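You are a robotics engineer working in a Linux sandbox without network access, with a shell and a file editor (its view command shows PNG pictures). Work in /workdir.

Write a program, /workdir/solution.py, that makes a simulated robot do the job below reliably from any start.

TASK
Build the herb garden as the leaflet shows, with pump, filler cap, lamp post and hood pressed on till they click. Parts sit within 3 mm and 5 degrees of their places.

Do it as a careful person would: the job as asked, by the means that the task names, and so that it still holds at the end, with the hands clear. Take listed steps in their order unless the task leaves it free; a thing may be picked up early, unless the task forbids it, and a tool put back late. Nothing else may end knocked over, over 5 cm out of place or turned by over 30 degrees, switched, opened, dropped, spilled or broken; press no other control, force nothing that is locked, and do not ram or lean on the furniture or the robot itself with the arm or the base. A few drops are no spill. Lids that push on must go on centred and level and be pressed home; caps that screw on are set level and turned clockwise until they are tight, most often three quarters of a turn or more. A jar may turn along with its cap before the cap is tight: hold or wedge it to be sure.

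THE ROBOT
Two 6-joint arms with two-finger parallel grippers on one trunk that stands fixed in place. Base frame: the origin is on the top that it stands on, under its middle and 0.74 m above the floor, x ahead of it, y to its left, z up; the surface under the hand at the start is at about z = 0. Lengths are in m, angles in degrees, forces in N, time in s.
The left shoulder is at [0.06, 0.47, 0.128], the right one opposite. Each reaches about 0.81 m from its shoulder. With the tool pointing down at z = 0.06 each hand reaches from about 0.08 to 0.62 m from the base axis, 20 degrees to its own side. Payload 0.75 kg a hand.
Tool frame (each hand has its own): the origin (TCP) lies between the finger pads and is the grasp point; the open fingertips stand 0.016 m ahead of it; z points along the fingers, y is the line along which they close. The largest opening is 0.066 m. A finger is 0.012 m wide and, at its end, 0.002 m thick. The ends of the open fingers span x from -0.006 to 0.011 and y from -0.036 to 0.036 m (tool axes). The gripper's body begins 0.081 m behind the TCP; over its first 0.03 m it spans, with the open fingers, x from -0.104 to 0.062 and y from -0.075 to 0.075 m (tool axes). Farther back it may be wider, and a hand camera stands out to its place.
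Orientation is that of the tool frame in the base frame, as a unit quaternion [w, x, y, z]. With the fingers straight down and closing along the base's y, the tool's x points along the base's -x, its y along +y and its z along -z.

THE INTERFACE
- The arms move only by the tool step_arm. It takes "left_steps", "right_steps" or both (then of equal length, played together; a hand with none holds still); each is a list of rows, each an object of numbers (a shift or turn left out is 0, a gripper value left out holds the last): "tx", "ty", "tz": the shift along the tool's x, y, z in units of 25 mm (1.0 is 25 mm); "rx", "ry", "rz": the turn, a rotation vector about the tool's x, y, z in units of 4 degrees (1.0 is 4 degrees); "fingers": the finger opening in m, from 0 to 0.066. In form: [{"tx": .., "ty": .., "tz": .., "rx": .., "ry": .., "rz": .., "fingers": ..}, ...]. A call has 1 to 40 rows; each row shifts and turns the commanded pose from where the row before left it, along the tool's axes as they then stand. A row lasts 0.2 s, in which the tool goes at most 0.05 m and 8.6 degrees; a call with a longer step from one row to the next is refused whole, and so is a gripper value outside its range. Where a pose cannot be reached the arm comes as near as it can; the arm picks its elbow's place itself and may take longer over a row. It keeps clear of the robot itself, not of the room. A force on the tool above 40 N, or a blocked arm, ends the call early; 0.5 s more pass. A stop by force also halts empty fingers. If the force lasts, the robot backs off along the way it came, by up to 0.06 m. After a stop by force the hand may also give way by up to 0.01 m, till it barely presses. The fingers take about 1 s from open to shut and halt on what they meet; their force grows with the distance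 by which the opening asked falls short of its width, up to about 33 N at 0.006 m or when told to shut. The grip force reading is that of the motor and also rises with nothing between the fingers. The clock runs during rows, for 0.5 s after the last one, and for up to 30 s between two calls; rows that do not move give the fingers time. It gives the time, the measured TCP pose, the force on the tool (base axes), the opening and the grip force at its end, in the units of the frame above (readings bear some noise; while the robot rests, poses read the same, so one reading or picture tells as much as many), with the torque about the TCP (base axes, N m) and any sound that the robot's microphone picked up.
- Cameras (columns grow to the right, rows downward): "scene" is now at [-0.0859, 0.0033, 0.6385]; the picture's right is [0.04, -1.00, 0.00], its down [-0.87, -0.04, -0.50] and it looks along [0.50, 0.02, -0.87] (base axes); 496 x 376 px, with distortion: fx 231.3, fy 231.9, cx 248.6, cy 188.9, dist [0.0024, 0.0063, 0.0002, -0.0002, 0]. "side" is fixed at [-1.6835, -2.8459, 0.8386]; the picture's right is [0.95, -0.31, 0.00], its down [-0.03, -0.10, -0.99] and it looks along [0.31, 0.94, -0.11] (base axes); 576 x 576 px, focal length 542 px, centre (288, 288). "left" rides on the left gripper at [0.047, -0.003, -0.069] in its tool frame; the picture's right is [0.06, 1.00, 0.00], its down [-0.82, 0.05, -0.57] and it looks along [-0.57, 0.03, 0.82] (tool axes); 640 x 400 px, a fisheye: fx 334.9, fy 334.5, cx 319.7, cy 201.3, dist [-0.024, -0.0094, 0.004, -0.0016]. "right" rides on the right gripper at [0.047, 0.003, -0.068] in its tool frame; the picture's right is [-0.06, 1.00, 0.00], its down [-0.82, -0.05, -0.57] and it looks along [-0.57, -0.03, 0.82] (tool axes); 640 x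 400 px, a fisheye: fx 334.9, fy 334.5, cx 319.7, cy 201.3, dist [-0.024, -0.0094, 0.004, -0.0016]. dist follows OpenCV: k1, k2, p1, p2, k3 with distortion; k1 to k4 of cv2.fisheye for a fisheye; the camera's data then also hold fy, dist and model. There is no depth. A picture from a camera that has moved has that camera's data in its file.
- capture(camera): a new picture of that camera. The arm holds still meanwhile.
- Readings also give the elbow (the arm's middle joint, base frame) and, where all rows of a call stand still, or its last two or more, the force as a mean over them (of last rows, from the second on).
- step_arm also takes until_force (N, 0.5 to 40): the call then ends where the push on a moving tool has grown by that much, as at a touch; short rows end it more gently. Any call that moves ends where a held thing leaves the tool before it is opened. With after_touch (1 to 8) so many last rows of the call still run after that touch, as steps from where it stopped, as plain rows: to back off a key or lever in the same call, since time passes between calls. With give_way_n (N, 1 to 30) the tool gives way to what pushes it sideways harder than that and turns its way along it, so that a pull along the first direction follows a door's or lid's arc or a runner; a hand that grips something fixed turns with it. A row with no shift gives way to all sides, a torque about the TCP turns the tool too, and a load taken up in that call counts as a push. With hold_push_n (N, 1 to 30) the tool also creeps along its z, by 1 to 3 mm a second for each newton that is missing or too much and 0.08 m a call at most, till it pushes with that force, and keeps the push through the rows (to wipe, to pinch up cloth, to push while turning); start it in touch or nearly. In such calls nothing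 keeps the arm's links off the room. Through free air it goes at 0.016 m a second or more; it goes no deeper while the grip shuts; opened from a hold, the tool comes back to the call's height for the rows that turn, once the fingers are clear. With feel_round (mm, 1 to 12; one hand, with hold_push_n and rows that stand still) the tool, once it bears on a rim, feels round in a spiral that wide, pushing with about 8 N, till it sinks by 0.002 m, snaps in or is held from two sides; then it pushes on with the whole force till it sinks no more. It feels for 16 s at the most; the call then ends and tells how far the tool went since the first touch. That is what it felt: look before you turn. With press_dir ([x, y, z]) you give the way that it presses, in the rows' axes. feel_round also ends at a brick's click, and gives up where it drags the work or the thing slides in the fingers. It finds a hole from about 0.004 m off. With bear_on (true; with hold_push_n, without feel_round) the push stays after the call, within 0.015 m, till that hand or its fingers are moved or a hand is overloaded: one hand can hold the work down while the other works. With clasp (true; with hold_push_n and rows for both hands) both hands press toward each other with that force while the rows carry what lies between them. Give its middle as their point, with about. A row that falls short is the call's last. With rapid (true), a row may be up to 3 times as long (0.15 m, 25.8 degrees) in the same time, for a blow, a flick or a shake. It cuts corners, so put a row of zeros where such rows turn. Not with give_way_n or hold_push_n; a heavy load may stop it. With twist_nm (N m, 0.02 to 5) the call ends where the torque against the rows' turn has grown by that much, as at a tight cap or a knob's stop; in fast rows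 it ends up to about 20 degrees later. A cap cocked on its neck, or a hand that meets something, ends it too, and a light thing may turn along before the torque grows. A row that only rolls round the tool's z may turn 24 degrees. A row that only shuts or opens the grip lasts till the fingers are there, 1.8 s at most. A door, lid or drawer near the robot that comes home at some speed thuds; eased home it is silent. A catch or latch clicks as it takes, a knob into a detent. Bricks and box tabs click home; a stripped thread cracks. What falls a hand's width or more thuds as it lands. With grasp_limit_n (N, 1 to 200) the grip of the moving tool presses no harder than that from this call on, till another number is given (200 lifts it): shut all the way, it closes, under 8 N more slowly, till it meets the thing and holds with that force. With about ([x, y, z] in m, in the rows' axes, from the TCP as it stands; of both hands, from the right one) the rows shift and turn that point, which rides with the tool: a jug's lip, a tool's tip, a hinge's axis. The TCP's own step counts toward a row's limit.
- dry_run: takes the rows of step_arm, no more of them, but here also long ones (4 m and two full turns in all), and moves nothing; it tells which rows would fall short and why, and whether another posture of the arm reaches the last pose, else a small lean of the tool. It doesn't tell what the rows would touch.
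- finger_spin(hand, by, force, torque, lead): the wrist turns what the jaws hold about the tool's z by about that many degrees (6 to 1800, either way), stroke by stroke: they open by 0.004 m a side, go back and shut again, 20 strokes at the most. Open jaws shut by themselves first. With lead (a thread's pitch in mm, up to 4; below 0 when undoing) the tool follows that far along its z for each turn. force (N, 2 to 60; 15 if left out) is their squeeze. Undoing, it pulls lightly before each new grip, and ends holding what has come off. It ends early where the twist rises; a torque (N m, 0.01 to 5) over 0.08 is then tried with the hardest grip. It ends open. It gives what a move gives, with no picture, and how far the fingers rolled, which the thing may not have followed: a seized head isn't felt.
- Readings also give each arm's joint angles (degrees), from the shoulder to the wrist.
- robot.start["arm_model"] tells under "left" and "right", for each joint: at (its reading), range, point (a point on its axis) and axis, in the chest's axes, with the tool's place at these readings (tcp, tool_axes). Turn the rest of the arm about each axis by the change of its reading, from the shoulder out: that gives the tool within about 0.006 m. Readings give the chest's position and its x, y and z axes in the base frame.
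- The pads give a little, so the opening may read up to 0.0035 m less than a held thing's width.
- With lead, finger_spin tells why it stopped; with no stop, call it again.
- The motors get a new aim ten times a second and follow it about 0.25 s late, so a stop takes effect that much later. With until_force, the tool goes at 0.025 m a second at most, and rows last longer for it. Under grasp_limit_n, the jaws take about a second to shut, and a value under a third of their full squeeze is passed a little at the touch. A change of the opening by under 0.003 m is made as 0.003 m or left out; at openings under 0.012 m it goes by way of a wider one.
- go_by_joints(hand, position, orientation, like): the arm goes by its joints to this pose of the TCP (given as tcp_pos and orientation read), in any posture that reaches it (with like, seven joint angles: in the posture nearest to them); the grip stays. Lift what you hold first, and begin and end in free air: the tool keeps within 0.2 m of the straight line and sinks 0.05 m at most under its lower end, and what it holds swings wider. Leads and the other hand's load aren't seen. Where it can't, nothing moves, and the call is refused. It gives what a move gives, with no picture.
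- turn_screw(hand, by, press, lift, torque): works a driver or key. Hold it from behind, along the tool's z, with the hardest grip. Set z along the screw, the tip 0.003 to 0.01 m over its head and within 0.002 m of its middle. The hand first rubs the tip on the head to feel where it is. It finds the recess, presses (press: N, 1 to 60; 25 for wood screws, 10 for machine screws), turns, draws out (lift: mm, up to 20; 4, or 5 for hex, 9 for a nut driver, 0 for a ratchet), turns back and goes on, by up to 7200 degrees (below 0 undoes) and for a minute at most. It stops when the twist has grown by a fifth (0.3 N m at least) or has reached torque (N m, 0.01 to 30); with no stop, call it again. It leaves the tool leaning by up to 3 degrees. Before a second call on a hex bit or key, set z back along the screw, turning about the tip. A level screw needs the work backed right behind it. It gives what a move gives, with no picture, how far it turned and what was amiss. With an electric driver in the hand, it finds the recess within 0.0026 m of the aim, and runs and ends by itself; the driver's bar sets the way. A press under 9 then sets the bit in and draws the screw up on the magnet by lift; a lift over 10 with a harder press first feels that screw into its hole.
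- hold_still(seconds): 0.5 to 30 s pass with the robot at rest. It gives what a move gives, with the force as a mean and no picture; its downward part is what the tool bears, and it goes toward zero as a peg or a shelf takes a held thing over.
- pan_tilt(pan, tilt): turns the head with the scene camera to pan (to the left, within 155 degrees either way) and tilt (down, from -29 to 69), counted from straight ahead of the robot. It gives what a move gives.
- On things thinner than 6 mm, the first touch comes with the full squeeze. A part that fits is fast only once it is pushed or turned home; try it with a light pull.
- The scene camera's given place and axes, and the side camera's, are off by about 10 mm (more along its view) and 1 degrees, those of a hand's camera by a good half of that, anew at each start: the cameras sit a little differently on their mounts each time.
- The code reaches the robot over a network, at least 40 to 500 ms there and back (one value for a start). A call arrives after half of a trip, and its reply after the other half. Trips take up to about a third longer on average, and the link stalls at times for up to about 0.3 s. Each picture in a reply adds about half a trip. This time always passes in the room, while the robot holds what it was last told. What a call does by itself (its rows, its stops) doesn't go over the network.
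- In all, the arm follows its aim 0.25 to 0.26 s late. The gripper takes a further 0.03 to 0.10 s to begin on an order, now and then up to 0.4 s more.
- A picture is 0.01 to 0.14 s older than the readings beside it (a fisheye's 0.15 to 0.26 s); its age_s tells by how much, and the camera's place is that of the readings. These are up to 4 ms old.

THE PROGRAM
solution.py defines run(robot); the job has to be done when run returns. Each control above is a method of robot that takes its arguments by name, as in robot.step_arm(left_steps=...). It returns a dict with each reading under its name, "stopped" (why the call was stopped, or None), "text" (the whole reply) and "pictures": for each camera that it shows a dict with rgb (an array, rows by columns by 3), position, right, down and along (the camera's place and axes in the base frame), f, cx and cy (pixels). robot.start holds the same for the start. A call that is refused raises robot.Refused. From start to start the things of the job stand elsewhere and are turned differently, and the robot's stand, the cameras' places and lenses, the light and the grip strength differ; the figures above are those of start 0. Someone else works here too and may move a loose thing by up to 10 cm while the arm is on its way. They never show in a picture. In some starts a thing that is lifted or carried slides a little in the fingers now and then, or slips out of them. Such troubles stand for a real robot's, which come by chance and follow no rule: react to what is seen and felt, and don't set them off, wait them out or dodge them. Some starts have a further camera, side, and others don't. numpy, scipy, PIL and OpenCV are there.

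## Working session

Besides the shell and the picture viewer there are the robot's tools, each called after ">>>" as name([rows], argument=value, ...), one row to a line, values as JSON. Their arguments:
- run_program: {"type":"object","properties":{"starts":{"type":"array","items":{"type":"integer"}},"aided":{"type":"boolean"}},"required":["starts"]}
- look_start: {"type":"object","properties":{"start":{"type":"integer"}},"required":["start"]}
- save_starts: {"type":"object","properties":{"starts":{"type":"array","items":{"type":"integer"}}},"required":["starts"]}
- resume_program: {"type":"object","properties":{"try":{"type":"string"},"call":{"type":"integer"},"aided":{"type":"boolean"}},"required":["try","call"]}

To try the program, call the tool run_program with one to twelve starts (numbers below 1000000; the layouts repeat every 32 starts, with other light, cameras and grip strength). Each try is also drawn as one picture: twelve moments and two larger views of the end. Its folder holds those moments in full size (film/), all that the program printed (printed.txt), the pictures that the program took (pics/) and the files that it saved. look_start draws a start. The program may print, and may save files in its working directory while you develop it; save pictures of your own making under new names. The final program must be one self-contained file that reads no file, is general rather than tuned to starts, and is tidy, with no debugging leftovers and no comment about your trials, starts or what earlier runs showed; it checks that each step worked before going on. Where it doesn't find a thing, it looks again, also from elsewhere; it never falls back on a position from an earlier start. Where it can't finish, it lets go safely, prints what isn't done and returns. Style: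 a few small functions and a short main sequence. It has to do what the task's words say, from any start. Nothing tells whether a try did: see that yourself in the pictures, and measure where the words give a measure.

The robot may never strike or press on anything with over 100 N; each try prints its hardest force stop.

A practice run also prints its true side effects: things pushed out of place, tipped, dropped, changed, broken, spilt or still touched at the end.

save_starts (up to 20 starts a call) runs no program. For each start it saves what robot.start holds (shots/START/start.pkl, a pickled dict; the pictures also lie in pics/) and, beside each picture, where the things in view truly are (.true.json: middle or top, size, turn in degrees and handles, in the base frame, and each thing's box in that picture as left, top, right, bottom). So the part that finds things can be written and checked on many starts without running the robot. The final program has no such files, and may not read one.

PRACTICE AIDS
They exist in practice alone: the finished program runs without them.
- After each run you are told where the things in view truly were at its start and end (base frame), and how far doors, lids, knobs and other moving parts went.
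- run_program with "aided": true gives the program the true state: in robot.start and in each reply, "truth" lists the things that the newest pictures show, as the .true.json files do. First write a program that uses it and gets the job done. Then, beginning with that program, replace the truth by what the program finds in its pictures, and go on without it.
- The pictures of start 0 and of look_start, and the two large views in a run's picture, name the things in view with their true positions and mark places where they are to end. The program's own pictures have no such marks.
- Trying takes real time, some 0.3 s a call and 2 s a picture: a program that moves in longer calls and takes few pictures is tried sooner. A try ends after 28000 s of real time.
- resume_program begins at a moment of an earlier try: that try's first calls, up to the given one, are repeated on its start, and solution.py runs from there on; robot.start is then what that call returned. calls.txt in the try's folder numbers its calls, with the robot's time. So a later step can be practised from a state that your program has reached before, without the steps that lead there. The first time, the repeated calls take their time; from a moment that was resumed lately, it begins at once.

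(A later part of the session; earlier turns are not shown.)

>>> run_program(starts=[140,141,142,143,144,145,146,147,148,149,150,151], aided=true)

```text
start 140: the program ran to its end; ended at 1127 s after 598 calls; force stops 0; side effects: none; picture: runs/025_start140/film.png
truly, at the start (base frame, m): level float middle [0.411, 0.299, 0.06], turned -90.0 degrees; pot deck middle [0.44, -0.001, 0.033], turned -90.0 degrees; net pot middle [0.404, 0.243, 0.042], turned 114.0 degrees; seed plug middle [0.249, 0.418, 0.045], turned -42.0 degrees; seedling dome middle [0.223, -0.211, 0.036], turned -90.0 degrees; net pot middle [0.249, 0.263, 0.042], turned -5.0 degrees; seed plug middle [0.452, 0.373, 0.045], turned 151.0 degrees; seedling dome middle [0.305, -0.211, 0.036], turned -90.0 degrees; net pot middle [0.21, 0.335, 0.042], turned 36.0 degrees; seed plug middle [0.357, 0.422, 0.045], turned 125.0 degrees; seedling dome middle [0.387, -0.211, 0.036], turned -90.0 degrees; net pot middle [0.379, 0.354, 0.042], turned 96.0 degrees; seed plug middle [0.544, 0.411, 0.013], turned 98.0 degrees; seedling dome middle [0.469, -0.211, 0.036], turned -90.0 degrees; water pump middle [0.48, 0.19, 0.031], turned -172.0 degrees; filler cap middle [0.497, 0.29, 0.023], turned 139.0 degrees
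truly, at the end (base frame, m): level float middle [0.213, -0.001, 0.066], turned -60.0 degrees; pot deck middle [0.256, 0.0, 0.1], turned -90.0 degrees; net pot middle [0.256, -0.056, 0.081], turned 175.0 degrees; seed plug middle [0.256, -0.057, 0.088], turned 115.0 degrees; seedling dome middle [0.256, 0.117, 0.115], turned -145.0 degrees; net pot middle [0.256, -0.119, 0.081], turned 100.0 degrees; seed plug middle [0.257, -0.118, 0.088], turned -175.0 degrees; seedling dome middle [0.257, 0.055, 0.115], turned -143.0 degrees; net pot middle [0.257, 0.055, 0.081], turned 127.0 degrees; seed plug middle [0.256, 0.055, 0.088], turned 84.0 degrees; seedling dome middle [0.255, -0.057, 0.115], turned -152.0 degrees; net pot middle [0.256, 0.117, 0.081], turned 150.0 degrees; seed plug middle [0.255, 0.118, 0.088], turned -36.0 degrees; seedling dome middle [0.256, -0.119, 0.115], turned 1.0 degrees; filler cap middle [0.256, 0.0, 0.113], turned -70.0 degrees; lamp post middle [0.332, -0.001, 0.191], turned 90.0 degrees

start 141: the program ran to its end; ended at 1210 s after 623 calls; force stops 0; side effects: none; picture: runs/025_start141/film.png
truly, at the start (base frame, m): level float middle [0.411, 0.299, 0.06], turned -90.0 degrees; pot deck middle [0.44, -0.001, 0.033], turned -90.0 degrees; net pot middle [0.258, 0.204, 0.042], turned -10.0 degrees; seed plug middle [0.212, 0.361, 0.045], turned 24.0 degrees; seedling dome middle [0.223, -0.211, 0.036], turned -90.0 degrees; net pot middle [0.256, 0.291, 0.042], turned -123.0 degrees; seed plug middle [0.214, 0.42, 0.045], turned 159.0 degrees; seedling dome middle [0.305, -0.211, 0.036], turned -90.0 degrees; net pot middle [0.321, 0.219, 0.042], turned -90.0 degrees; seed plug middle [0.445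, 0.463, 0.013], turned -2.0 degrees; seedling dome middle [0.387, -0.211, 0.036], turned -90.0 degrees; net pot middle [0.37, 0.367, 0.042], turned -91.0 degrees; seed plug middle [0.453, 0.332, 0.045], turned -115.0 degrees; seedling dome middle [0.469, -0.211, 0.036], turned -90.0 degrees; water pump middle [0.287, 0.38, 0.031], turned -82.0 degrees; filler cap middle [0.368, 0.296, 0.023], turned -7.0 degrees
truly, at the end (base frame, m): level float middle [0.214, -0.001, 0.066], turned -100.0 degrees; pot deck middle [0.257, -0.001, 0.1], turned -90.0 degrees; net pot middle [0.256, -0.12, 0.081], turned 38.0 degrees; seed plug middle [0.255, -0.12, 0.088], turned -135.0 degrees; seedling dome middle [0.256, 0.117, 0.115], turned -119.0 degrees; net pot middle [0.257, 0.054, 0.081], turned -163.0 degrees; seed plug middle [0.256, 0.053, 0.088], turned 14.0 degrees; seedling dome middle [0.256, 0.054, 0.115], turned -159.0 degrees; net pot middle [0.256, -0.056, 0.081], turned -45.0 degrees; seed plug middle [0.257, 0.117, 0.088], turned -170.0 degrees; seedling dome middle [0.256, -0.057, 0.115], turned -171.0 degrees; net pot middle [0.256, 0.116, 0.081], turned -136.0 degrees; seed plug middle [0.255, -0.057, 0.088], turned -18.0 degrees; seedling dome middle [0.255, -0.12, 0.115], turned -45.0 degrees; filler cap middle [0.257, -0.001, 0.113], turned 135.0 degrees; lamp post middle [0.332, -0.001, 0.191], turned 91.0 degrees
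Trying again: the pot is not where it was

start 142: the program ran to its end; ended at 1243 s after 623 calls; force stops 0; side effects: none; picture: runs/025_start142/film.png
truly, at the start (base frame, m): level float middle [0.411, 0.299, 0.06], turned -90.0 degrees; pot deck middle [0.431, 0.061, 0.033], turned -91.0 degrees; net pot middle [0.236, 0.219, 0.042], turned -90.0 degrees; seed plug middle [0.311, 0.426, 0.045], turned -79.0 degrees; seedling dome middle [0.223, -0.211, 0.036], turned -90.0 degrees; net pot middle [0.216, 0.348, 0.042], turned 77.0 degrees; seed plug middle [0.36, 0.291, 0.045], turned 158.0 degrees; seedling dome middle [0.305, -0.211, 0.036], turned -90.0 degrees; net pot middle [0.306, 0.197, 0.042], turned -98.0 degrees; seed plug middle [0.31, 0.368, 0.045], turned 123.0 degrees; seedling dome middle [0.387, -0.211, 0.036], turned -90.0 degrees; net pot middle [0.469, 0.458, 0.02], turned -11.0 degrees; seed plug middle [0.481, 0.353, 0.045], turned -59.0 degrees; seedling dome middle [0.469, -0.211, 0.036], turned -90.0 degrees; water pump middle [0.501, 0.417, 0.031], turned -5.0 degrees; filler cap middle [0.5, 0.278, 0.023], turned -88.0 degrees
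truly, at the end (base frame, m): level float middle [0.213, -0.001, 0.066], turned -80.0 degrees; pot deck middle [0.256, 0.0, 0.1], turned -90.0 degrees; net pot middle [0.256, -0.119, 0.081], turned -40.0 degrees; seed plug middle [0.256, 0.116, 0.088], turned -168.0 degrees; seedling dome middle [0.256, 0.116, 0.115], turned -107.0 degrees; net pot middle [0.257, 0.055, 0.081], turned 159.0 degrees; seed plug middle [0.255, -0.119, 0.088], turned -102.0 degrees; seedling dome middle [0.257, 0.056, 0.115], turned -133.0 degrees; net pot middle [0.257, -0.056, 0.081], turned -175.0 degrees; seed plug middle [0.257, -0.057, 0.088], turned -15.0 degrees; seedling dome middle [0.256, -0.057, 0.115], turned -142.0 degrees; net pot middle [0.256, 0.116, 0.081], turned 106.0 degrees; seed plug middle [0.256, 0.055, 0.088], turned 156.0 degrees; seedling dome middle [0.256, -0.12, 0.115], turned -71.0 degrees; filler cap middle [0.256, 0.0, 0.113], turned 70.0 degrees; lamp post middle [0.332, -0.001, 0.191], turned 90.0 degrees
Trying again: out of reach
Trying again: the post did not come along

start 143: the program ran to its end; ended at 1207 s after 570 calls; force stops 0; side effects: none; picture: runs/025_start143/film.png
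truly, at the start (base frame, m): level float middle [0.411, 0.299, 0.06], turned -90.0 degrees; pot deck middle [0.44, -0.001, 0.033], turned -90.0 degrees; net pot middle [0.209, 0.402, 0.042], turned 6.0 degrees; seed plug middle [0.311, 0.231, 0.045], turned -80.0 degrees; seedling dome middle [0.223, -0.211, 0.036], turned -90.0 degrees; net pot middle [0.224, 0.291, 0.042], turned 82.0 degrees; seed plug middle [0.337, 0.374, 0.045], turned 25.0 degrees; seedling dome middle [0.305, -0.211, 0.036], turned -90.0 degrees; net pot middle [0.383, 0.231, 0.042], turned 9.0 degrees; seed plug middle [0.453, 0.193, 0.045], turned -38.0 degrees; seedling dome middle [0.394, -0.204, 0.036], turned -68.0 degrees; net pot middle [0.427, 0.357, 0.042], turned -22.0 degrees; seed plug middle [0.357, 0.463, 0.013], turned -163.0 degrees; seedling dome middle [0.469, -0.211, 0.036], turned -90.0 degrees; water pump middle [0.505, 0.402, 0.031], turned 42.0 degrees; filler cap middle [0.481, 0.278, 0.023], turned 21.0 degrees
truly, at the end (base frame, m): level float middle [0.213, -0.001, 0.066], turned -66.0 degrees; pot deck middle [0.256, 0.0, 0.1], turned -90.0 degrees; net pot middle [0.255, 0.118, 0.081], turned 41.0 degrees; seed plug middle [0.256, -0.118, 0.088], turned -16.0 degrees; seedling dome middle [0.255, 0.118, 0.115], turned -93.0 degrees; net pot middle [0.256, -0.056, 0.081], turned -179.0 degrees; seed plug middle [0.255, 0.057, 0.088], turned -46.0 degrees; seedling dome middle [0.255, 0.056, 0.115], turned -120.0 degrees; net pot middle [0.256, -0.119, 0.081], turned 52.0 degrees; seed plug middle [0.255, -0.056, 0.088], turned -45.0 degrees; seedling dome middle [0.256, -0.056, 0.115], turned 9.0 degrees; net pot middle [0.255, 0.056, 0.081], turned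 -9.0 degrees; seed plug middle [0.255, 0.117, 0.088], turned 165.0 degrees; seedling dome middle [0.256, -0.119, 0.115], turned -43.0 degrees; filler cap middle [0.256, 0.0, 0.113], turned 163.0 degrees; lamp post middle [0.332, -0.001, 0.191], turned 89.0 degrees
Trying again: the pot is not where it was

start 144: the program ran to its end; ended at 1115 s after 586 calls; force stops 0; side effects: none; picture: runs/025_start144/film.png
truly, at the start (base frame, m): level float middle [0.411, 0.299, 0.06], turned -90.0 degrees; pot deck middle [0.44, -0.001, 0.033], turned -90.0 degrees; net pot middle [0.211, 0.211, 0.042], turned 124.0 degrees; seed plug middle [0.339, 0.349, 0.045], turned -26.0 degrees; seedling dome middle [0.223, -0.211, 0.036], turned -90.0 degrees; net pot middle [0.196, 0.29, 0.042], turned 119.0 degrees; seed plug middle [0.286, 0.356, 0.045], turned 8.0 degrees; seedling dome middle [0.305, -0.211, 0.036], turned -90.0 degrees; net pot middle [0.309, 0.203, 0.042], turned 132.0 degrees; seed plug middle [0.358, 0.291, 0.045], turned 151.0 degrees; seedling dome middle [0.387, -0.211, 0.036], turned -90.0 degrees; net pot middle [0.31, 0.418, 0.042], turned -21.0 degrees; seed plug middle [0.237, 0.384, 0.045], turned -138.0 degrees; seedling dome middle [0.469, -0.211, 0.036], turned -90.0 degrees; water pump middle [0.472, 0.316, 0.031], turned -14.0 degrees; filler cap middle [0.391, 0.22, 0.023], turned -172.0 degrees
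truly, at the end (base frame, m): level float middle [0.213, -0.001, 0.066], turned -61.0 degrees; pot deck middle [0.255, -0.002, 0.1], turned -90.0 degrees; net pot middle [0.255, -0.057, 0.081], turned 163.0 degrees; seed plug middle [0.256, 0.054, 0.088], turned -109.0 degrees; seedling dome middle [0.255, 0.117, 0.115], turned -124.0 degrees; net pot middle [0.255, 0.054, 0.081], turned -124.0 degrees; seed plug middle [0.256, -0.057, 0.088], turned 171.0 degrees; seedling dome middle [0.256, 0.054, 0.115], turned -143.0 degrees; net pot middle [0.256, -0.119, 0.081], turned 164.0 degrees; seed plug middle [0.256, -0.12, 0.088], turned -13.0 degrees; seedling dome middle [0.255, -0.057, 0.115], turned -129.0 degrees; net pot middle [0.256, 0.117, 0.081], turned -158.0 degrees; seed plug middle [0.256, 0.116, 0.088], turned -120.0 degrees; seedling dome middle [0.256, -0.12, 0.115], turned -18.0 degrees; filler cap middle [0.255, -0.002, 0.113], turned -64.0 degrees; lamp post middle [0.332, -0.001, 0.191], turned 91.0 degrees
Trying again: the pump did not come along

start 145: the program ran to its end; ended at 1180 s after 557 calls; force stops 0; side effects: none; picture: runs/025_start145/film.png
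truly, at the start (base frame, m): level float middle [0.411, 0.299, 0.06], turned -90.0 degrees; pot deck middle [0.44, -0.001, 0.033], turned -90.0 degrees; net pot middle [0.159, 0.172, 0.02], turned 92.0 degrees; seed plug middle [0.302, 0.393, 0.045], turned 121.0 degrees; seedling dome middle [0.223, -0.211, 0.036], turned -90.0 degrees; net pot middle [0.091, 0.294, 0.026], turned 63.0 degrees; seed plug middle [0.307, 0.308, 0.045], turned 92.0 degrees; seedling dome middle [0.305, -0.211, 0.036], turned -90.0 degrees; net pot middle [0.339, 0.195, 0.042], turned 177.0 degrees; seed plug middle [0.425, 0.418, 0.045], turned 66.0 degrees; seedling dome middle [0.387, -0.211, 0.036], turned -90.0 degrees; net pot middle [0.487, 0.197, 0.042], turned 20.0 degrees; seed plug middle [0.54, 0.358, 0.013], turned -94.0 degrees; seedling dome middle [0.469, -0.211, 0.036], turned -90.0 degrees; water pump middle [0.44, 0.35, 0.031], turned 155.0 degrees; filler cap middle [0.474, 0.259, 0.023], turned -90.0 degrees
truly, at the end (base frame, m): pot deck middle [0.255, -0.002, 0.1], turned -90.0 degrees; net pot middle [0.256, 0.054, 0.081], turned 138.0 degrees; seed plug middle [0.302, 0.393, 0.045], turned 121.0 degrees; seedling dome middle [0.223, -0.211, 0.036], turned -90.0 degrees; net pot middle [0.455, 0.354, 0.035], turned 175.0 degrees; seed plug middle [0.307, 0.308, 0.045], turned 92.0 degrees; seedling dome middle [0.305, -0.211, 0.036], turned -90.0 degrees; net pot middle [0.255, -0.119, 0.081], turned -117.0 degrees; seed plug middle [0.425, 0.418, 0.045], turned 66.0 degrees; seedling dome middle [0.387, -0.211, 0.036], turned -90.0 degrees; net pot middle [0.255, -0.057, 0.081], turned -26.0 degrees; seed plug middle [0.54, 0.358, 0.013], turned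 -94.0 degrees; seedling dome middle [0.469, -0.211, 0.036], turned -90.0 degrees; filler cap middle [0.255, -0.002, 0.113], turned 39.0 degrees; lamp post middle [0.346, -0.276, 0.03], turned 90.0 degrees; lamp hood middle [0.451, -0.404, 0.028], turned 175.0 degrees
Trying again: the pot is not where it was
Trying again: the pot is not where it was
Trying again: the pot is not where it was
Trying again: the pot is not where it was
Trying again: the pot is not where it was
Trying again: the pot is not where it was
Trying again: the pot is not where it was
Trying again: the pot is not where it was
Trying again: the pot is not where it was
Trying again: the pot is not where it was

start 146: the program ran to its end; ended at 1321 s after 655 calls; force stops 0; side effects: none; picture: runs/025_start146/film.png
truly, at the start (base frame, m): level float middle [0.411, 0.299, 0.06], turned -90.0 degrees; pot deck middle [0.44, -0.001, 0.033], turned -90.0 degrees; net pot middle [0.252, 0.201, 0.042], turned 78.0 degrees; seed plug middle [0.271, 0.375, 0.045], turned 140.0 degrees; seedling dome middle [0.223, -0.211, 0.036], turned -90.0 degrees; net pot middle [0.204, 0.283, 0.042], turned -103.0 degrees; seed plug middle [0.425, 0.347, 0.045], turned 116.0 degrees; seedling dome middle [0.32, -0.198, 0.036], turned 178.0 degrees; net pot middle [0.334, 0.229, 0.042], turned 10.0 degrees; seed plug middle [0.49, 0.421, 0.045], turned 158.0 degrees; seedling dome middle [0.387, -0.211, 0.036], turned -90.0 degrees; net pot middle [0.298, 0.296, 0.042], turned -86.0 degrees; seed plug middle [0.372, 0.32, 0.045], turned -84.0 degrees; seedling dome middle [0.469, -0.211, 0.036], turned -90.0 degrees; water pump middle [0.327, 0.376, 0.031], turned -89.0 degrees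; filler cap middle [0.49, 0.33, 0.023], turned 111.0 degrees
truly, at the end (base frame, m): level float middle [0.213, -0.001, 0.066], turned -62.0 degrees; pot deck middle [0.256, -0.002, 0.1], turned -90.0 degrees; net pot middle [0.257, -0.119, 0.081], turned 122.0 degrees; seed plug middle [0.258, -0.058, 0.088], turned -132.0 degrees; seedling dome middle [0.256, 0.055, 0.115], turned -131.0 degrees; net pot middle [0.256, 0.054, 0.081], turned -174.0 degrees; seed plug middle [0.256, 0.055, 0.088], turned 151.0 degrees; seedling dome middle [0.256, 0.117, 0.115], turned 103.0 degrees; net pot middle [0.256, -0.058, 0.081], turned 15.0 degrees; seed plug middle [0.256, 0.117, 0.088], turned 15.0 degrees; seedling dome middle [0.256, -0.058, 0.115], turned -4.0 degrees; net pot middle [0.256, 0.117, 0.081], turned -129.0 degrees; seed plug middle [0.256, -0.119, 0.088], turned 150.0 degrees; seedling dome middle [0.257, -0.119, 0.115], turned -9.0 degrees; filler cap middle [0.256, -0.002, 0.113], turned -77.0 degrees; lamp post middle [0.332, -0.001, 0.191], turned 90.0 degrees

start 147: the program ran to its end; ended at 1170 s after 588 calls; force stops 0; side effects: none; picture: runs/025_start147/film.png
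truly, at the start (base frame, m): level float middle [0.411, 0.299, 0.06], turned -90.0 degrees; pot deck middle [0.44, -0.001, 0.033], turned -90.0 degrees; net pot middle [0.143, 0.213, 0.019], turned 86.0 degrees; seed plug middle [0.483, 0.211, 0.045], turned -86.0 degrees; seedling dome middle [0.169, -0.216, 0.03], turned -110.0 degrees; net pot middle [0.32, 0.296, 0.042], turned -27.0 degrees; seed plug middle [0.302, 0.463, 0.013], turned -15.0 degrees; seedling dome middle [0.305, -0.211, 0.036], turned -90.0 degrees; net pot middle [0.284, 0.217, 0.042], turned -179.0 degrees; seed plug middle [0.223, 0.472, 0.013], turned 10.0 degrees; seedling dome middle [0.387, -0.211, 0.036], turned -90.0 degrees; net pot middle [0.39, 0.25, 0.042], turned -5.0 degrees; seed plug middle [0.426, 0.463, 0.013], turned -16.0 degrees; seedling dome middle [0.469, -0.211, 0.036], turned -90.0 degrees; water pump middle [0.503, 0.353, 0.031], turned -8.0 degrees; filler cap middle [0.47, 0.281, 0.023], turned -61.0 degrees
truly, at the end (base frame, m): level float middle [0.213, -0.001, 0.066], turned -117.0 degrees; pot deck middle [0.255, 0.0, 0.1], turned -90.0 degrees; net pot middle [0.256, 0.117, 0.081], turned 119.0 degrees; seed plug middle [0.257, -0.118, 0.088], turned -89.0 degrees; seedling dome middle [0.257, -0.119, 0.115], turned -175.0 degrees; net pot middle [0.255, 0.055, 0.081], turned -30.0 degrees; seed plug middle [0.255, -0.057, 0.088], turned 144.0 degrees; seedling dome middle [0.256, 0.116, 0.115], turned -178.0 degrees; net pot middle [0.257, -0.119, 0.081], turned -136.0 degrees; seed plug middle [0.256, 0.118, 0.088], turned 145.0 degrees; seedling dome middle [0.255, 0.055, 0.115], turned -142.0 degrees; net pot middle [0.255, -0.057, 0.081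], turned -13.0 degrees; seed plug middle [0.255, 0.054, 0.088], turned 180.0 degrees; seedling dome middle [0.255, -0.058, 0.115], turned -146.0 degrees; filler cap middle [0.255, 0.0, 0.113], turned -110.0 degrees; lamp post middle [0.332, -0.001, 0.191], turned 90.0 degrees

start 148: the program ran to its end; ended at 1163 s after 560 calls; force stops 0; side effects: none; picture: runs/025_start148/film.png
truly, at the start (base frame, m): level float middle [0.411, 0.299, 0.06], turned -90.0 degrees; pot deck middle [0.44, -0.001, 0.033], turned -90.0 degrees; net pot middle [0.245, 0.373, 0.042], turned 85.0 degrees; seed plug middle [0.23, 0.298, 0.045], turned 73.0 degrees; seedling dome middle [0.19, -0.206, 0.036], turned 60.0 degrees; net pot middle [0.31, 0.456, 0.019], turned -8.0 degrees; seed plug middle [0.45, 0.28, 0.045], turned -82.0 degrees; seedling dome middle [0.305, -0.211, 0.036], turned -90.0 degrees; net pot middle [0.33, 0.248, 0.042], turned -38.0 degrees; seed plug middle [0.256, 0.208, 0.045], turned 102.0 degrees; seedling dome middle [0.387, -0.211, 0.036], turned -90.0 degrees; net pot middle [0.505, 0.342, 0.042], turned -33.0 degrees; seed plug middle [0.421, 0.409, 0.045], turned 104.0 degrees; seedling dome middle [0.523, -0.276, 0.03], turned 172.0 degrees; water pump middle [0.491, 0.417, 0.031], turned -5.0 degrees; filler cap middle [0.179, 0.387, 0.019], turned 88.0 degrees
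truly, at the end (base frame, m): level float middle [0.212, 0.0, 0.066], turned -70.0 degrees; pot deck middle [0.256, -0.001, 0.1], turned -90.0 degrees; net pot middle [0.257, -0.057, 0.081], turned 150.0 degrees; seed plug middle [0.257, -0.057, 0.088], turned -178.0 degrees; seedling dome middle [0.257, 0.118, 0.115], turned 18.0 degrees; net pot middle [0.257, 0.117, 0.081], turned 77.0 degrees; seed plug middle [0.256, 0.056, 0.088], turned 168.0 degrees; seedling dome middle [0.256, 0.055, 0.115], turned -128.0 degrees; net pot middle [0.257, -0.119, 0.081], turned 20.0 degrees; seed plug middle [0.256, -0.118, 0.088], turned 163.0 degrees; seedling dome middle [0.257, -0.057, 0.115], turned -65.0 degrees; net pot middle [0.257, 0.054, 0.081], turned -138.0 degrees; seed plug middle [0.256, 0.117, 0.088], turned 59.0 degrees; seedling dome middle [0.258, -0.119, 0.115], turned -87.0 degrees; filler cap middle [0.256, -0.001, 0.113], turned 168.0 degrees; lamp post middle [0.332, 0.0, 0.191], turned 91.0 degrees

start 149: the program ran to its end; ended at 1340 s after 583 calls; force stops 0; side effects: none; picture: runs/025_start149/film.png
truly, at the start (base frame, m): level float middle [0.411, 0.299, 0.06], turned -90.0 degrees; pot deck middle [0.44, -0.001, 0.033], turned -90.0 degrees; net pot middle [0.287, 0.456, 0.019], turned 2.0 degrees; seed plug middle [0.473, 0.315, 0.045], turned 9.0 degrees; seedling dome middle [0.223, -0.211, 0.036], turned -90.0 degrees; net pot middle [0.217, 0.321, 0.042], turned -104.0 degrees; seed plug middle [0.47, 0.255, 0.045], turned 174.0 degrees; seedling dome middle [0.305, -0.211, 0.036], turned -90.0 degrees; net pot middle [0.305, 0.234, 0.042], turned -2.0 degrees; seed plug middle [0.476, 0.425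, 0.045], turned 16.0 degrees; seedling dome middle [0.387, -0.211, 0.036], turned -90.0 degrees; net pot middle [0.39, 0.234, 0.042], turned 145.0 degrees; seed plug middle [0.473, 0.197, 0.045], turned -175.0 degrees; seedling dome middle [0.484, -0.221, 0.036], turned 6.0 degrees; water pump middle [0.392, 0.48, 0.023], turned -8.0 degrees; filler cap middle [0.359, 0.371, 0.023], turned -143.0 degrees
truly, at the end (base frame, m): level float middle [0.211, 0.0, 0.066], turned -69.0 degrees; pot deck middle [0.254, -0.001, 0.1], turned -90.0 degrees; net pot middle [0.255, 0.117, 0.081], turned 105.0 degrees; seed plug middle [0.256, 0.055, 0.088], turned -58.0 degrees; seedling dome middle [0.256, 0.117, 0.115], turned -132.0 degrees; net pot middle [0.255, 0.055, 0.081], turned 3.0 degrees; seed plug middle [0.256, -0.056, 0.088], turned 147.0 degrees; seedling dome middle [0.255, 0.055, 0.115], turned -137.0 degrees; net pot middle [0.256, -0.12, 0.081], turned 79.0 degrees; seed plug middle [0.256, 0.116, 0.088], turned -127.0 degrees; seedling dome middle [0.256, -0.057, 0.115], turned -100.0 degrees; net pot middle [0.255, -0.057, 0.081], turned 0.0 degrees; seed plug middle [0.255, -0.119, 0.088], turned 49.0 degrees; seedling dome middle [0.256, -0.12, 0.115], turned 51.0 degrees; filler cap middle [0.254, -0.001, 0.113], turned 25.0 degrees; lamp post middle [0.33, 0.0, 0.191], turned 90.0 degrees
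Trying again: the pump did not come along

start 150: the program ran to its end; ended at 1053 s after 536 calls; force stops 0; side effects: none; picture: runs/025_start150/film.png
truly, at the start (base frame, m): level float middle [0.411, 0.299, 0.06], turned -90.0 degrees; pot deck middle [0.44, -0.001, 0.033], turned -90.0 degrees; net pot middle [0.244, 0.423, 0.042], turned -127.0 degrees; seed plug middle [0.31, 0.375, 0.045], turned -27.0 degrees; seedling dome middle [0.199, -0.215, 0.036], turned -96.0 degrees; net pot middle [0.19, 0.275, 0.042], turned 101.0 degrees; seed plug middle [0.497, 0.228, 0.045], turned 101.0 degrees; seedling dome middle [0.305, -0.211, 0.036], turned -90.0 degrees; net pot middle [0.321, 0.219, 0.042], turned -90.0 degrees; seed plug middle [0.41, 0.354, 0.045], turned 125.0 degrees; seedling dome middle [0.387, -0.211, 0.036], turned -90.0 degrees; net pot middle [0.343, 0.307, 0.042], turned -56.0 degrees; seed plug middle [0.268, 0.297, 0.045], turned 11.0 degrees; seedling dome middle [0.469, -0.211, 0.036], turned -90.0 degrees; water pump middle [0.426, 0.194, 0.031], turned -21.0 degrees; filler cap middle [0.494, 0.313, 0.023], turned -132.0 degrees
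truly, at the end (base frame, m): level float middle [0.213, 0.0, 0.066], turned -47.0 degrees; pot deck middle [0.256, -0.001, 0.1], turned -90.0 degrees; net pot middle [0.256, 0.117, 0.081], turned 123.0 degrees; seed plug middle [0.255, 0.055, 0.088], turned -86.0 degrees; seedling dome middle [0.256, 0.055, 0.115], turned -141.0 degrees; net pot middle [0.256, -0.057, 0.081], turned 124.0 degrees; seed plug middle [0.257, -0.058, 0.088], turned 86.0 degrees; seedling dome middle [0.257, 0.117, 0.115], turned -151.0 degrees; net pot middle [0.256, -0.119, 0.081], turned -38.0 degrees; seed plug middle [0.256, 0.118, 0.088], turned 44.0 degrees; seedling dome middle [0.256, -0.057, 0.115], turned 38.0 degrees; net pot middle [0.256, 0.056, 0.081], turned -104.0 degrees; seed plug middle [0.256, -0.119, 0.088], turned 82.0 degrees; seedling dome middle [0.256, -0.119, 0.115], turned -38.0 degrees; filler cap middle [0.256, -0.001, 0.113], turned -158.0 degrees; lamp post middle [0.332, -0.001, 0.191], turned 91.0 degrees
Trying again: the pot is not where it was

start 151: the program ran to its end; ended at 1266 s after 605 calls; force stops 0; side effects: none; picture: runs/025_start151/film.png
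truly, at the start (base frame, m): level float middle [0.411, 0.299, 0.06], turned -90.0 degrees; pot deck middle [0.44, -0.001, 0.033], turned -90.0 degrees; net pot middle [0.197, 0.232, 0.042], turned 84.0 degrees; seed plug middle [0.394, 0.46, 0.013], turned 169.0 degrees; seedling dome middle [0.223, -0.211, 0.036], turned -90.0 degrees; net pot middle [0.236, 0.299, 0.042], turned -90.0 degrees; seed plug middle [0.141, 0.29, 0.013], turned 90.0 degrees; seedling dome middle [0.305, -0.211, 0.036], turned -90.0 degrees; net pot middle [0.604, 0.317, 0.026], turned 83.0 degrees; seed plug middle [0.35, 0.354, 0.045], turned 173.0 degrees; seedling dome middle [0.387, -0.211, 0.036], turned -90.0 degrees; net pot middle [0.321, 0.299, 0.042], turned -90.0 degrees; seed plug middle [0.427, 0.352, 0.045], turned 134.0 degrees; seedling dome middle [0.469, -0.211, 0.036], turned -90.0 degrees; water pump middle [0.508, 0.391, 0.031], turned 72.0 degrees; filler cap middle [0.273, 0.234, 0.023], turned 122.0 degrees
truly, at the end (base frame, m): level float middle [0.213, -0.001, 0.066], turned -69.0 degrees; pot deck middle [0.256, 0.0, 0.1], turned -90.0 degrees; net pot middle [0.256, -0.118, 0.081], turned 150.0 degrees; seed plug middle [0.255, 0.055, 0.088], turned 91.0 degrees; seedling dome middle [0.255, 0.117, 0.115], turned -83.0 degrees; net pot middle [0.256, -0.057, 0.081], turned 1.0 degrees; seed plug middle [0.254, 0.117, 0.088], turned 76.0 degrees; seedling dome middle [0.256, 0.055, 0.115], turned -125.0 degrees; net pot middle [0.255, 0.117, 0.081], turned 62.0 degrees; seed plug middle [0.256, -0.117, 0.088], turned 11.0 degrees; seedling dome middle [0.256, -0.058, 0.115], turned 40.0 degrees; net pot middle [0.256, 0.055, 0.081], turned -52.0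 degrees; seed plug middle [0.255, -0.058, 0.088], turned -89.0 degrees; seedling dome middle [0.256, -0.118, 0.115], turned 7.0 degrees; filler cap middle [0.256, 0.0, 0.113], turned 38.0 degrees; lamp post middle [0.332, -0.001, 0.191], turned 90.0 degrees
Trying again: the pot is not where it was
```

```bash
cd /workdir; wc -l src/*.py; grep -E "TROUBLE|see pot|=====|stock pot" runs/025_start145/log.txt | cut -c1-220 | head -80
```

```text
   66 src/a_geom.py
   54 src/b_kin.py
  272 src/c_view.py
   76 src/d_parts.py
  221 src/e_arm.py
  302 src/f_plan.py
  343 src/g_find.py
  208 src/h_job.py
  294 src/i_work.py
   92 src/j_main.py
 1928 total
  69  144.1 ===== rest pump from [451.86 343.81  31.56] tilt 88.35 left 1.16 tilt 90.0 [269.15 177.02  31.5 ] leans 1.65 0.0
  90  207.8 ===== rest pump from [270.63 200.43  29.46] tilt 89.12 left 3.4 tilt 0.0 [270.  200.   16.5] leans 35.13 54.0
 110  267.1 ===== pump 0 drop 0.0 from [269.29 198.65  39.25] tilt 0.64 left 2.2 leans 24.54 24.1
 157  349.0 ===== pump 0 drop 0.0 from [287.02 -10.13  45.67] tilt 17.5 right 0.9 leans 5.52 12.09
 192  410.4 ===== float 0 drop 0.0 from [423.34 292.5   60.37] tilt 0.27 left 0.9 leans 0.27 0.07
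 220  459.1 ===== deck 0 drop 0.0 from [457.4   -7.75  32.28] tilt 0.28 right 0.93 leans 15.26 15.22
 261  522.6 ===== cap 0 drop 0.0 from [486.9  253.22  22.62] tilt 1.24 left 1.97 leans 1.24 0.16
 290  573.3 ===== pot -118 drop 0.0 from [353.62 187.08  41.55] tilt 2.29 left 3.23 leans 22.29 23.98
 293  584.4 see pot 0.63 125 [-1.57 -0.19 -0.23]
 318  622.9 see pot 0.95 76 [ 0.35  0.84 -1.19]
 318  622.9 ===== pot -56 drop 0.0 from [501.51 191.56  41.46] tilt 2.0 left 2.39 leans 13.44 11.97
 320  629.5 see pot 0.88 98 [-0.01  0.47 -0.51]
 347  668.0 see pot 0.8 76 [-0.98  0.77 -1.02]
 347  668.0 ===== pot 56 drop 0.0 from [173.03 161.53  19.58] tilt 77.51 left 3.96 leans 53.53 23.97
 350  688.3 see pot 0.97 61 [1.92 1.25 0.27]
 378  731.3 see pot 0.96 48 [-0.25 -1.08  1.19]
 378  731.3 ===== rest pot from [102.73 282.44  23.35] tilt 178.3 left 6.83 tilt 78.0 [478.77 329.2   30.39] leans 45.17 58.6
 381  741.9 see pot 0.82 121 [ 0.91  1.67 -0.01]
 398  772.4 see pot 0.54 120 [-0.05 -0.13  1.59]
 398  772.4 ===== pot 118 drop 0.0 from [464.19 350.    33.43] tilt 82.93 left 4.63 leans 58.93 23.97
 402  787.3 see pot 0.9 21 [ 3.15 -3.    3.17]
 402  787.3 TROUBLE the pot is not where it was
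 415  813.2 stock pot [464.19 350.    33.43] 5 0.69 669 [ 2.49 -2.1   2.8 ]
 415  813.2 ===== pot 118 drop 0.0 from [466.68 347.9   36.23] tilt 77.36 left 4.12 leans 65.49 11.87
 419  827.3 see pot 0.92 13 [-0.3  -0.42  0.2 ]
 419  827.3 TROUBLE the pot is not where it was
 432  854.5 stock pot [466.68 347.9   36.23] 5 0.65 667 [-0.17  0.17  0.16]
 432  854.5 ===== pot 118 drop 0.0 from [466.5  348.07  36.4 ] tilt 77.27 left 4.2 leans 65.44 11.8
 437  882.9 see pot 0.92 13 [-0.5  -0.38 -0.04]
 437  882.9 TROUBLE the pot is not where it was
 450  910.3 stock pot [466.5  348.07  36.4 ] 5 0.65 673 [ 0.22 -0.14 -0.1 ]
 450  910.3 ===== pot 118 drop 0.0 from [466.73 347.93  36.3 ] tilt 77.42 left 4.14 leans 65.55 11.73
 454  924.1 see pot 0.92 13 [-0.34 -0.23  0.19]
 454  924.1 TROUBLE the pot is not where it was
 467  951.5 stock pot [466.73 347.93  36.3 ] 5 0.67 668 [-0.04 -0.38 -0.4 ]
 467  951.5 ===== pot 118 drop 0.0 from [466.69 347.55  35.9 ] tilt 77.42 left 4.17 leans 65.56 11.68
 471  965.3 see pot 0.92 13 [-0.26 -0.33  0.45]
 471  965.3 TROUBLE the pot is not where it was
 484  993.0 stock pot [466.69 347.55  35.9 ] 5 0.68 680 [0.2  0.26 0.27]
 484  993.0 ===== pot 118 drop 0.0 from [466.89 347.81  36.16] tilt 77.67 left 4.11 leans 65.71 11.65
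 488 1006.5 see pot 0.92 12 [-0.25 -0.56  0.21]
 488 1006.5 TROUBLE the pot is not where it was
 501 1034.5 stock pot [466.89 347.81  36.16] 5 0.68 676 [-0.35 -0.08  0.12]
 501 1034.5 ===== pot 118 drop 0.0 from [466.54 347.73  36.28] tilt 77.63 left 4.18 leans 65.67 11.61
 505 1047.8 see pot 0.92 12 [-0.23 -0.31  0.18]
 505 1047.8 TROUBLE the pot is not where it was
 518 1076.2 stock pot [466.54 347.73  36.28] 5 0.69 668 [-0.12  0.35 -0.14]
 518 1076.2 ===== pot 118 drop 0.0 from [466.43 348.08  36.14] tilt 77.36 left 4.01 leans 65.38 11.58
 522 1089.8 see pot 0.92 13 [-0.08 -0.53  0.01]
 522 1089.8 TROUBLE the pot is not where it was
 535 1118.0 stock pot [466.43 348.08  36.14] 5 0.65 677 [ 0.48 -0.15  0.03]
 535 1118.0 ===== pot 118 drop 0.0 from [466.91 347.94  36.18] tilt 77.98 left 4.0 leans 65.99 11.53
 539 1131.6 see pot 0.92 13 [-0.35 -0.68  0.34]
 539 1131.6 TROUBLE the pot is not where it was
 552 1159.7 stock pot [466.91 347.94  36.18] 5 0.68 673 [-0.03 -0.24 -0.17]
 552 1159.7 ===== pot 118 drop 0.0 from [466.87 347.7   36.  ] tilt 77.14 left 4.07 leans 65.17 11.5
 556 1173.7 see pot 0.92 13 [-0.29 -0.55  0.03]
 556 1173.7 TROUBLE the pot is not where it was
```

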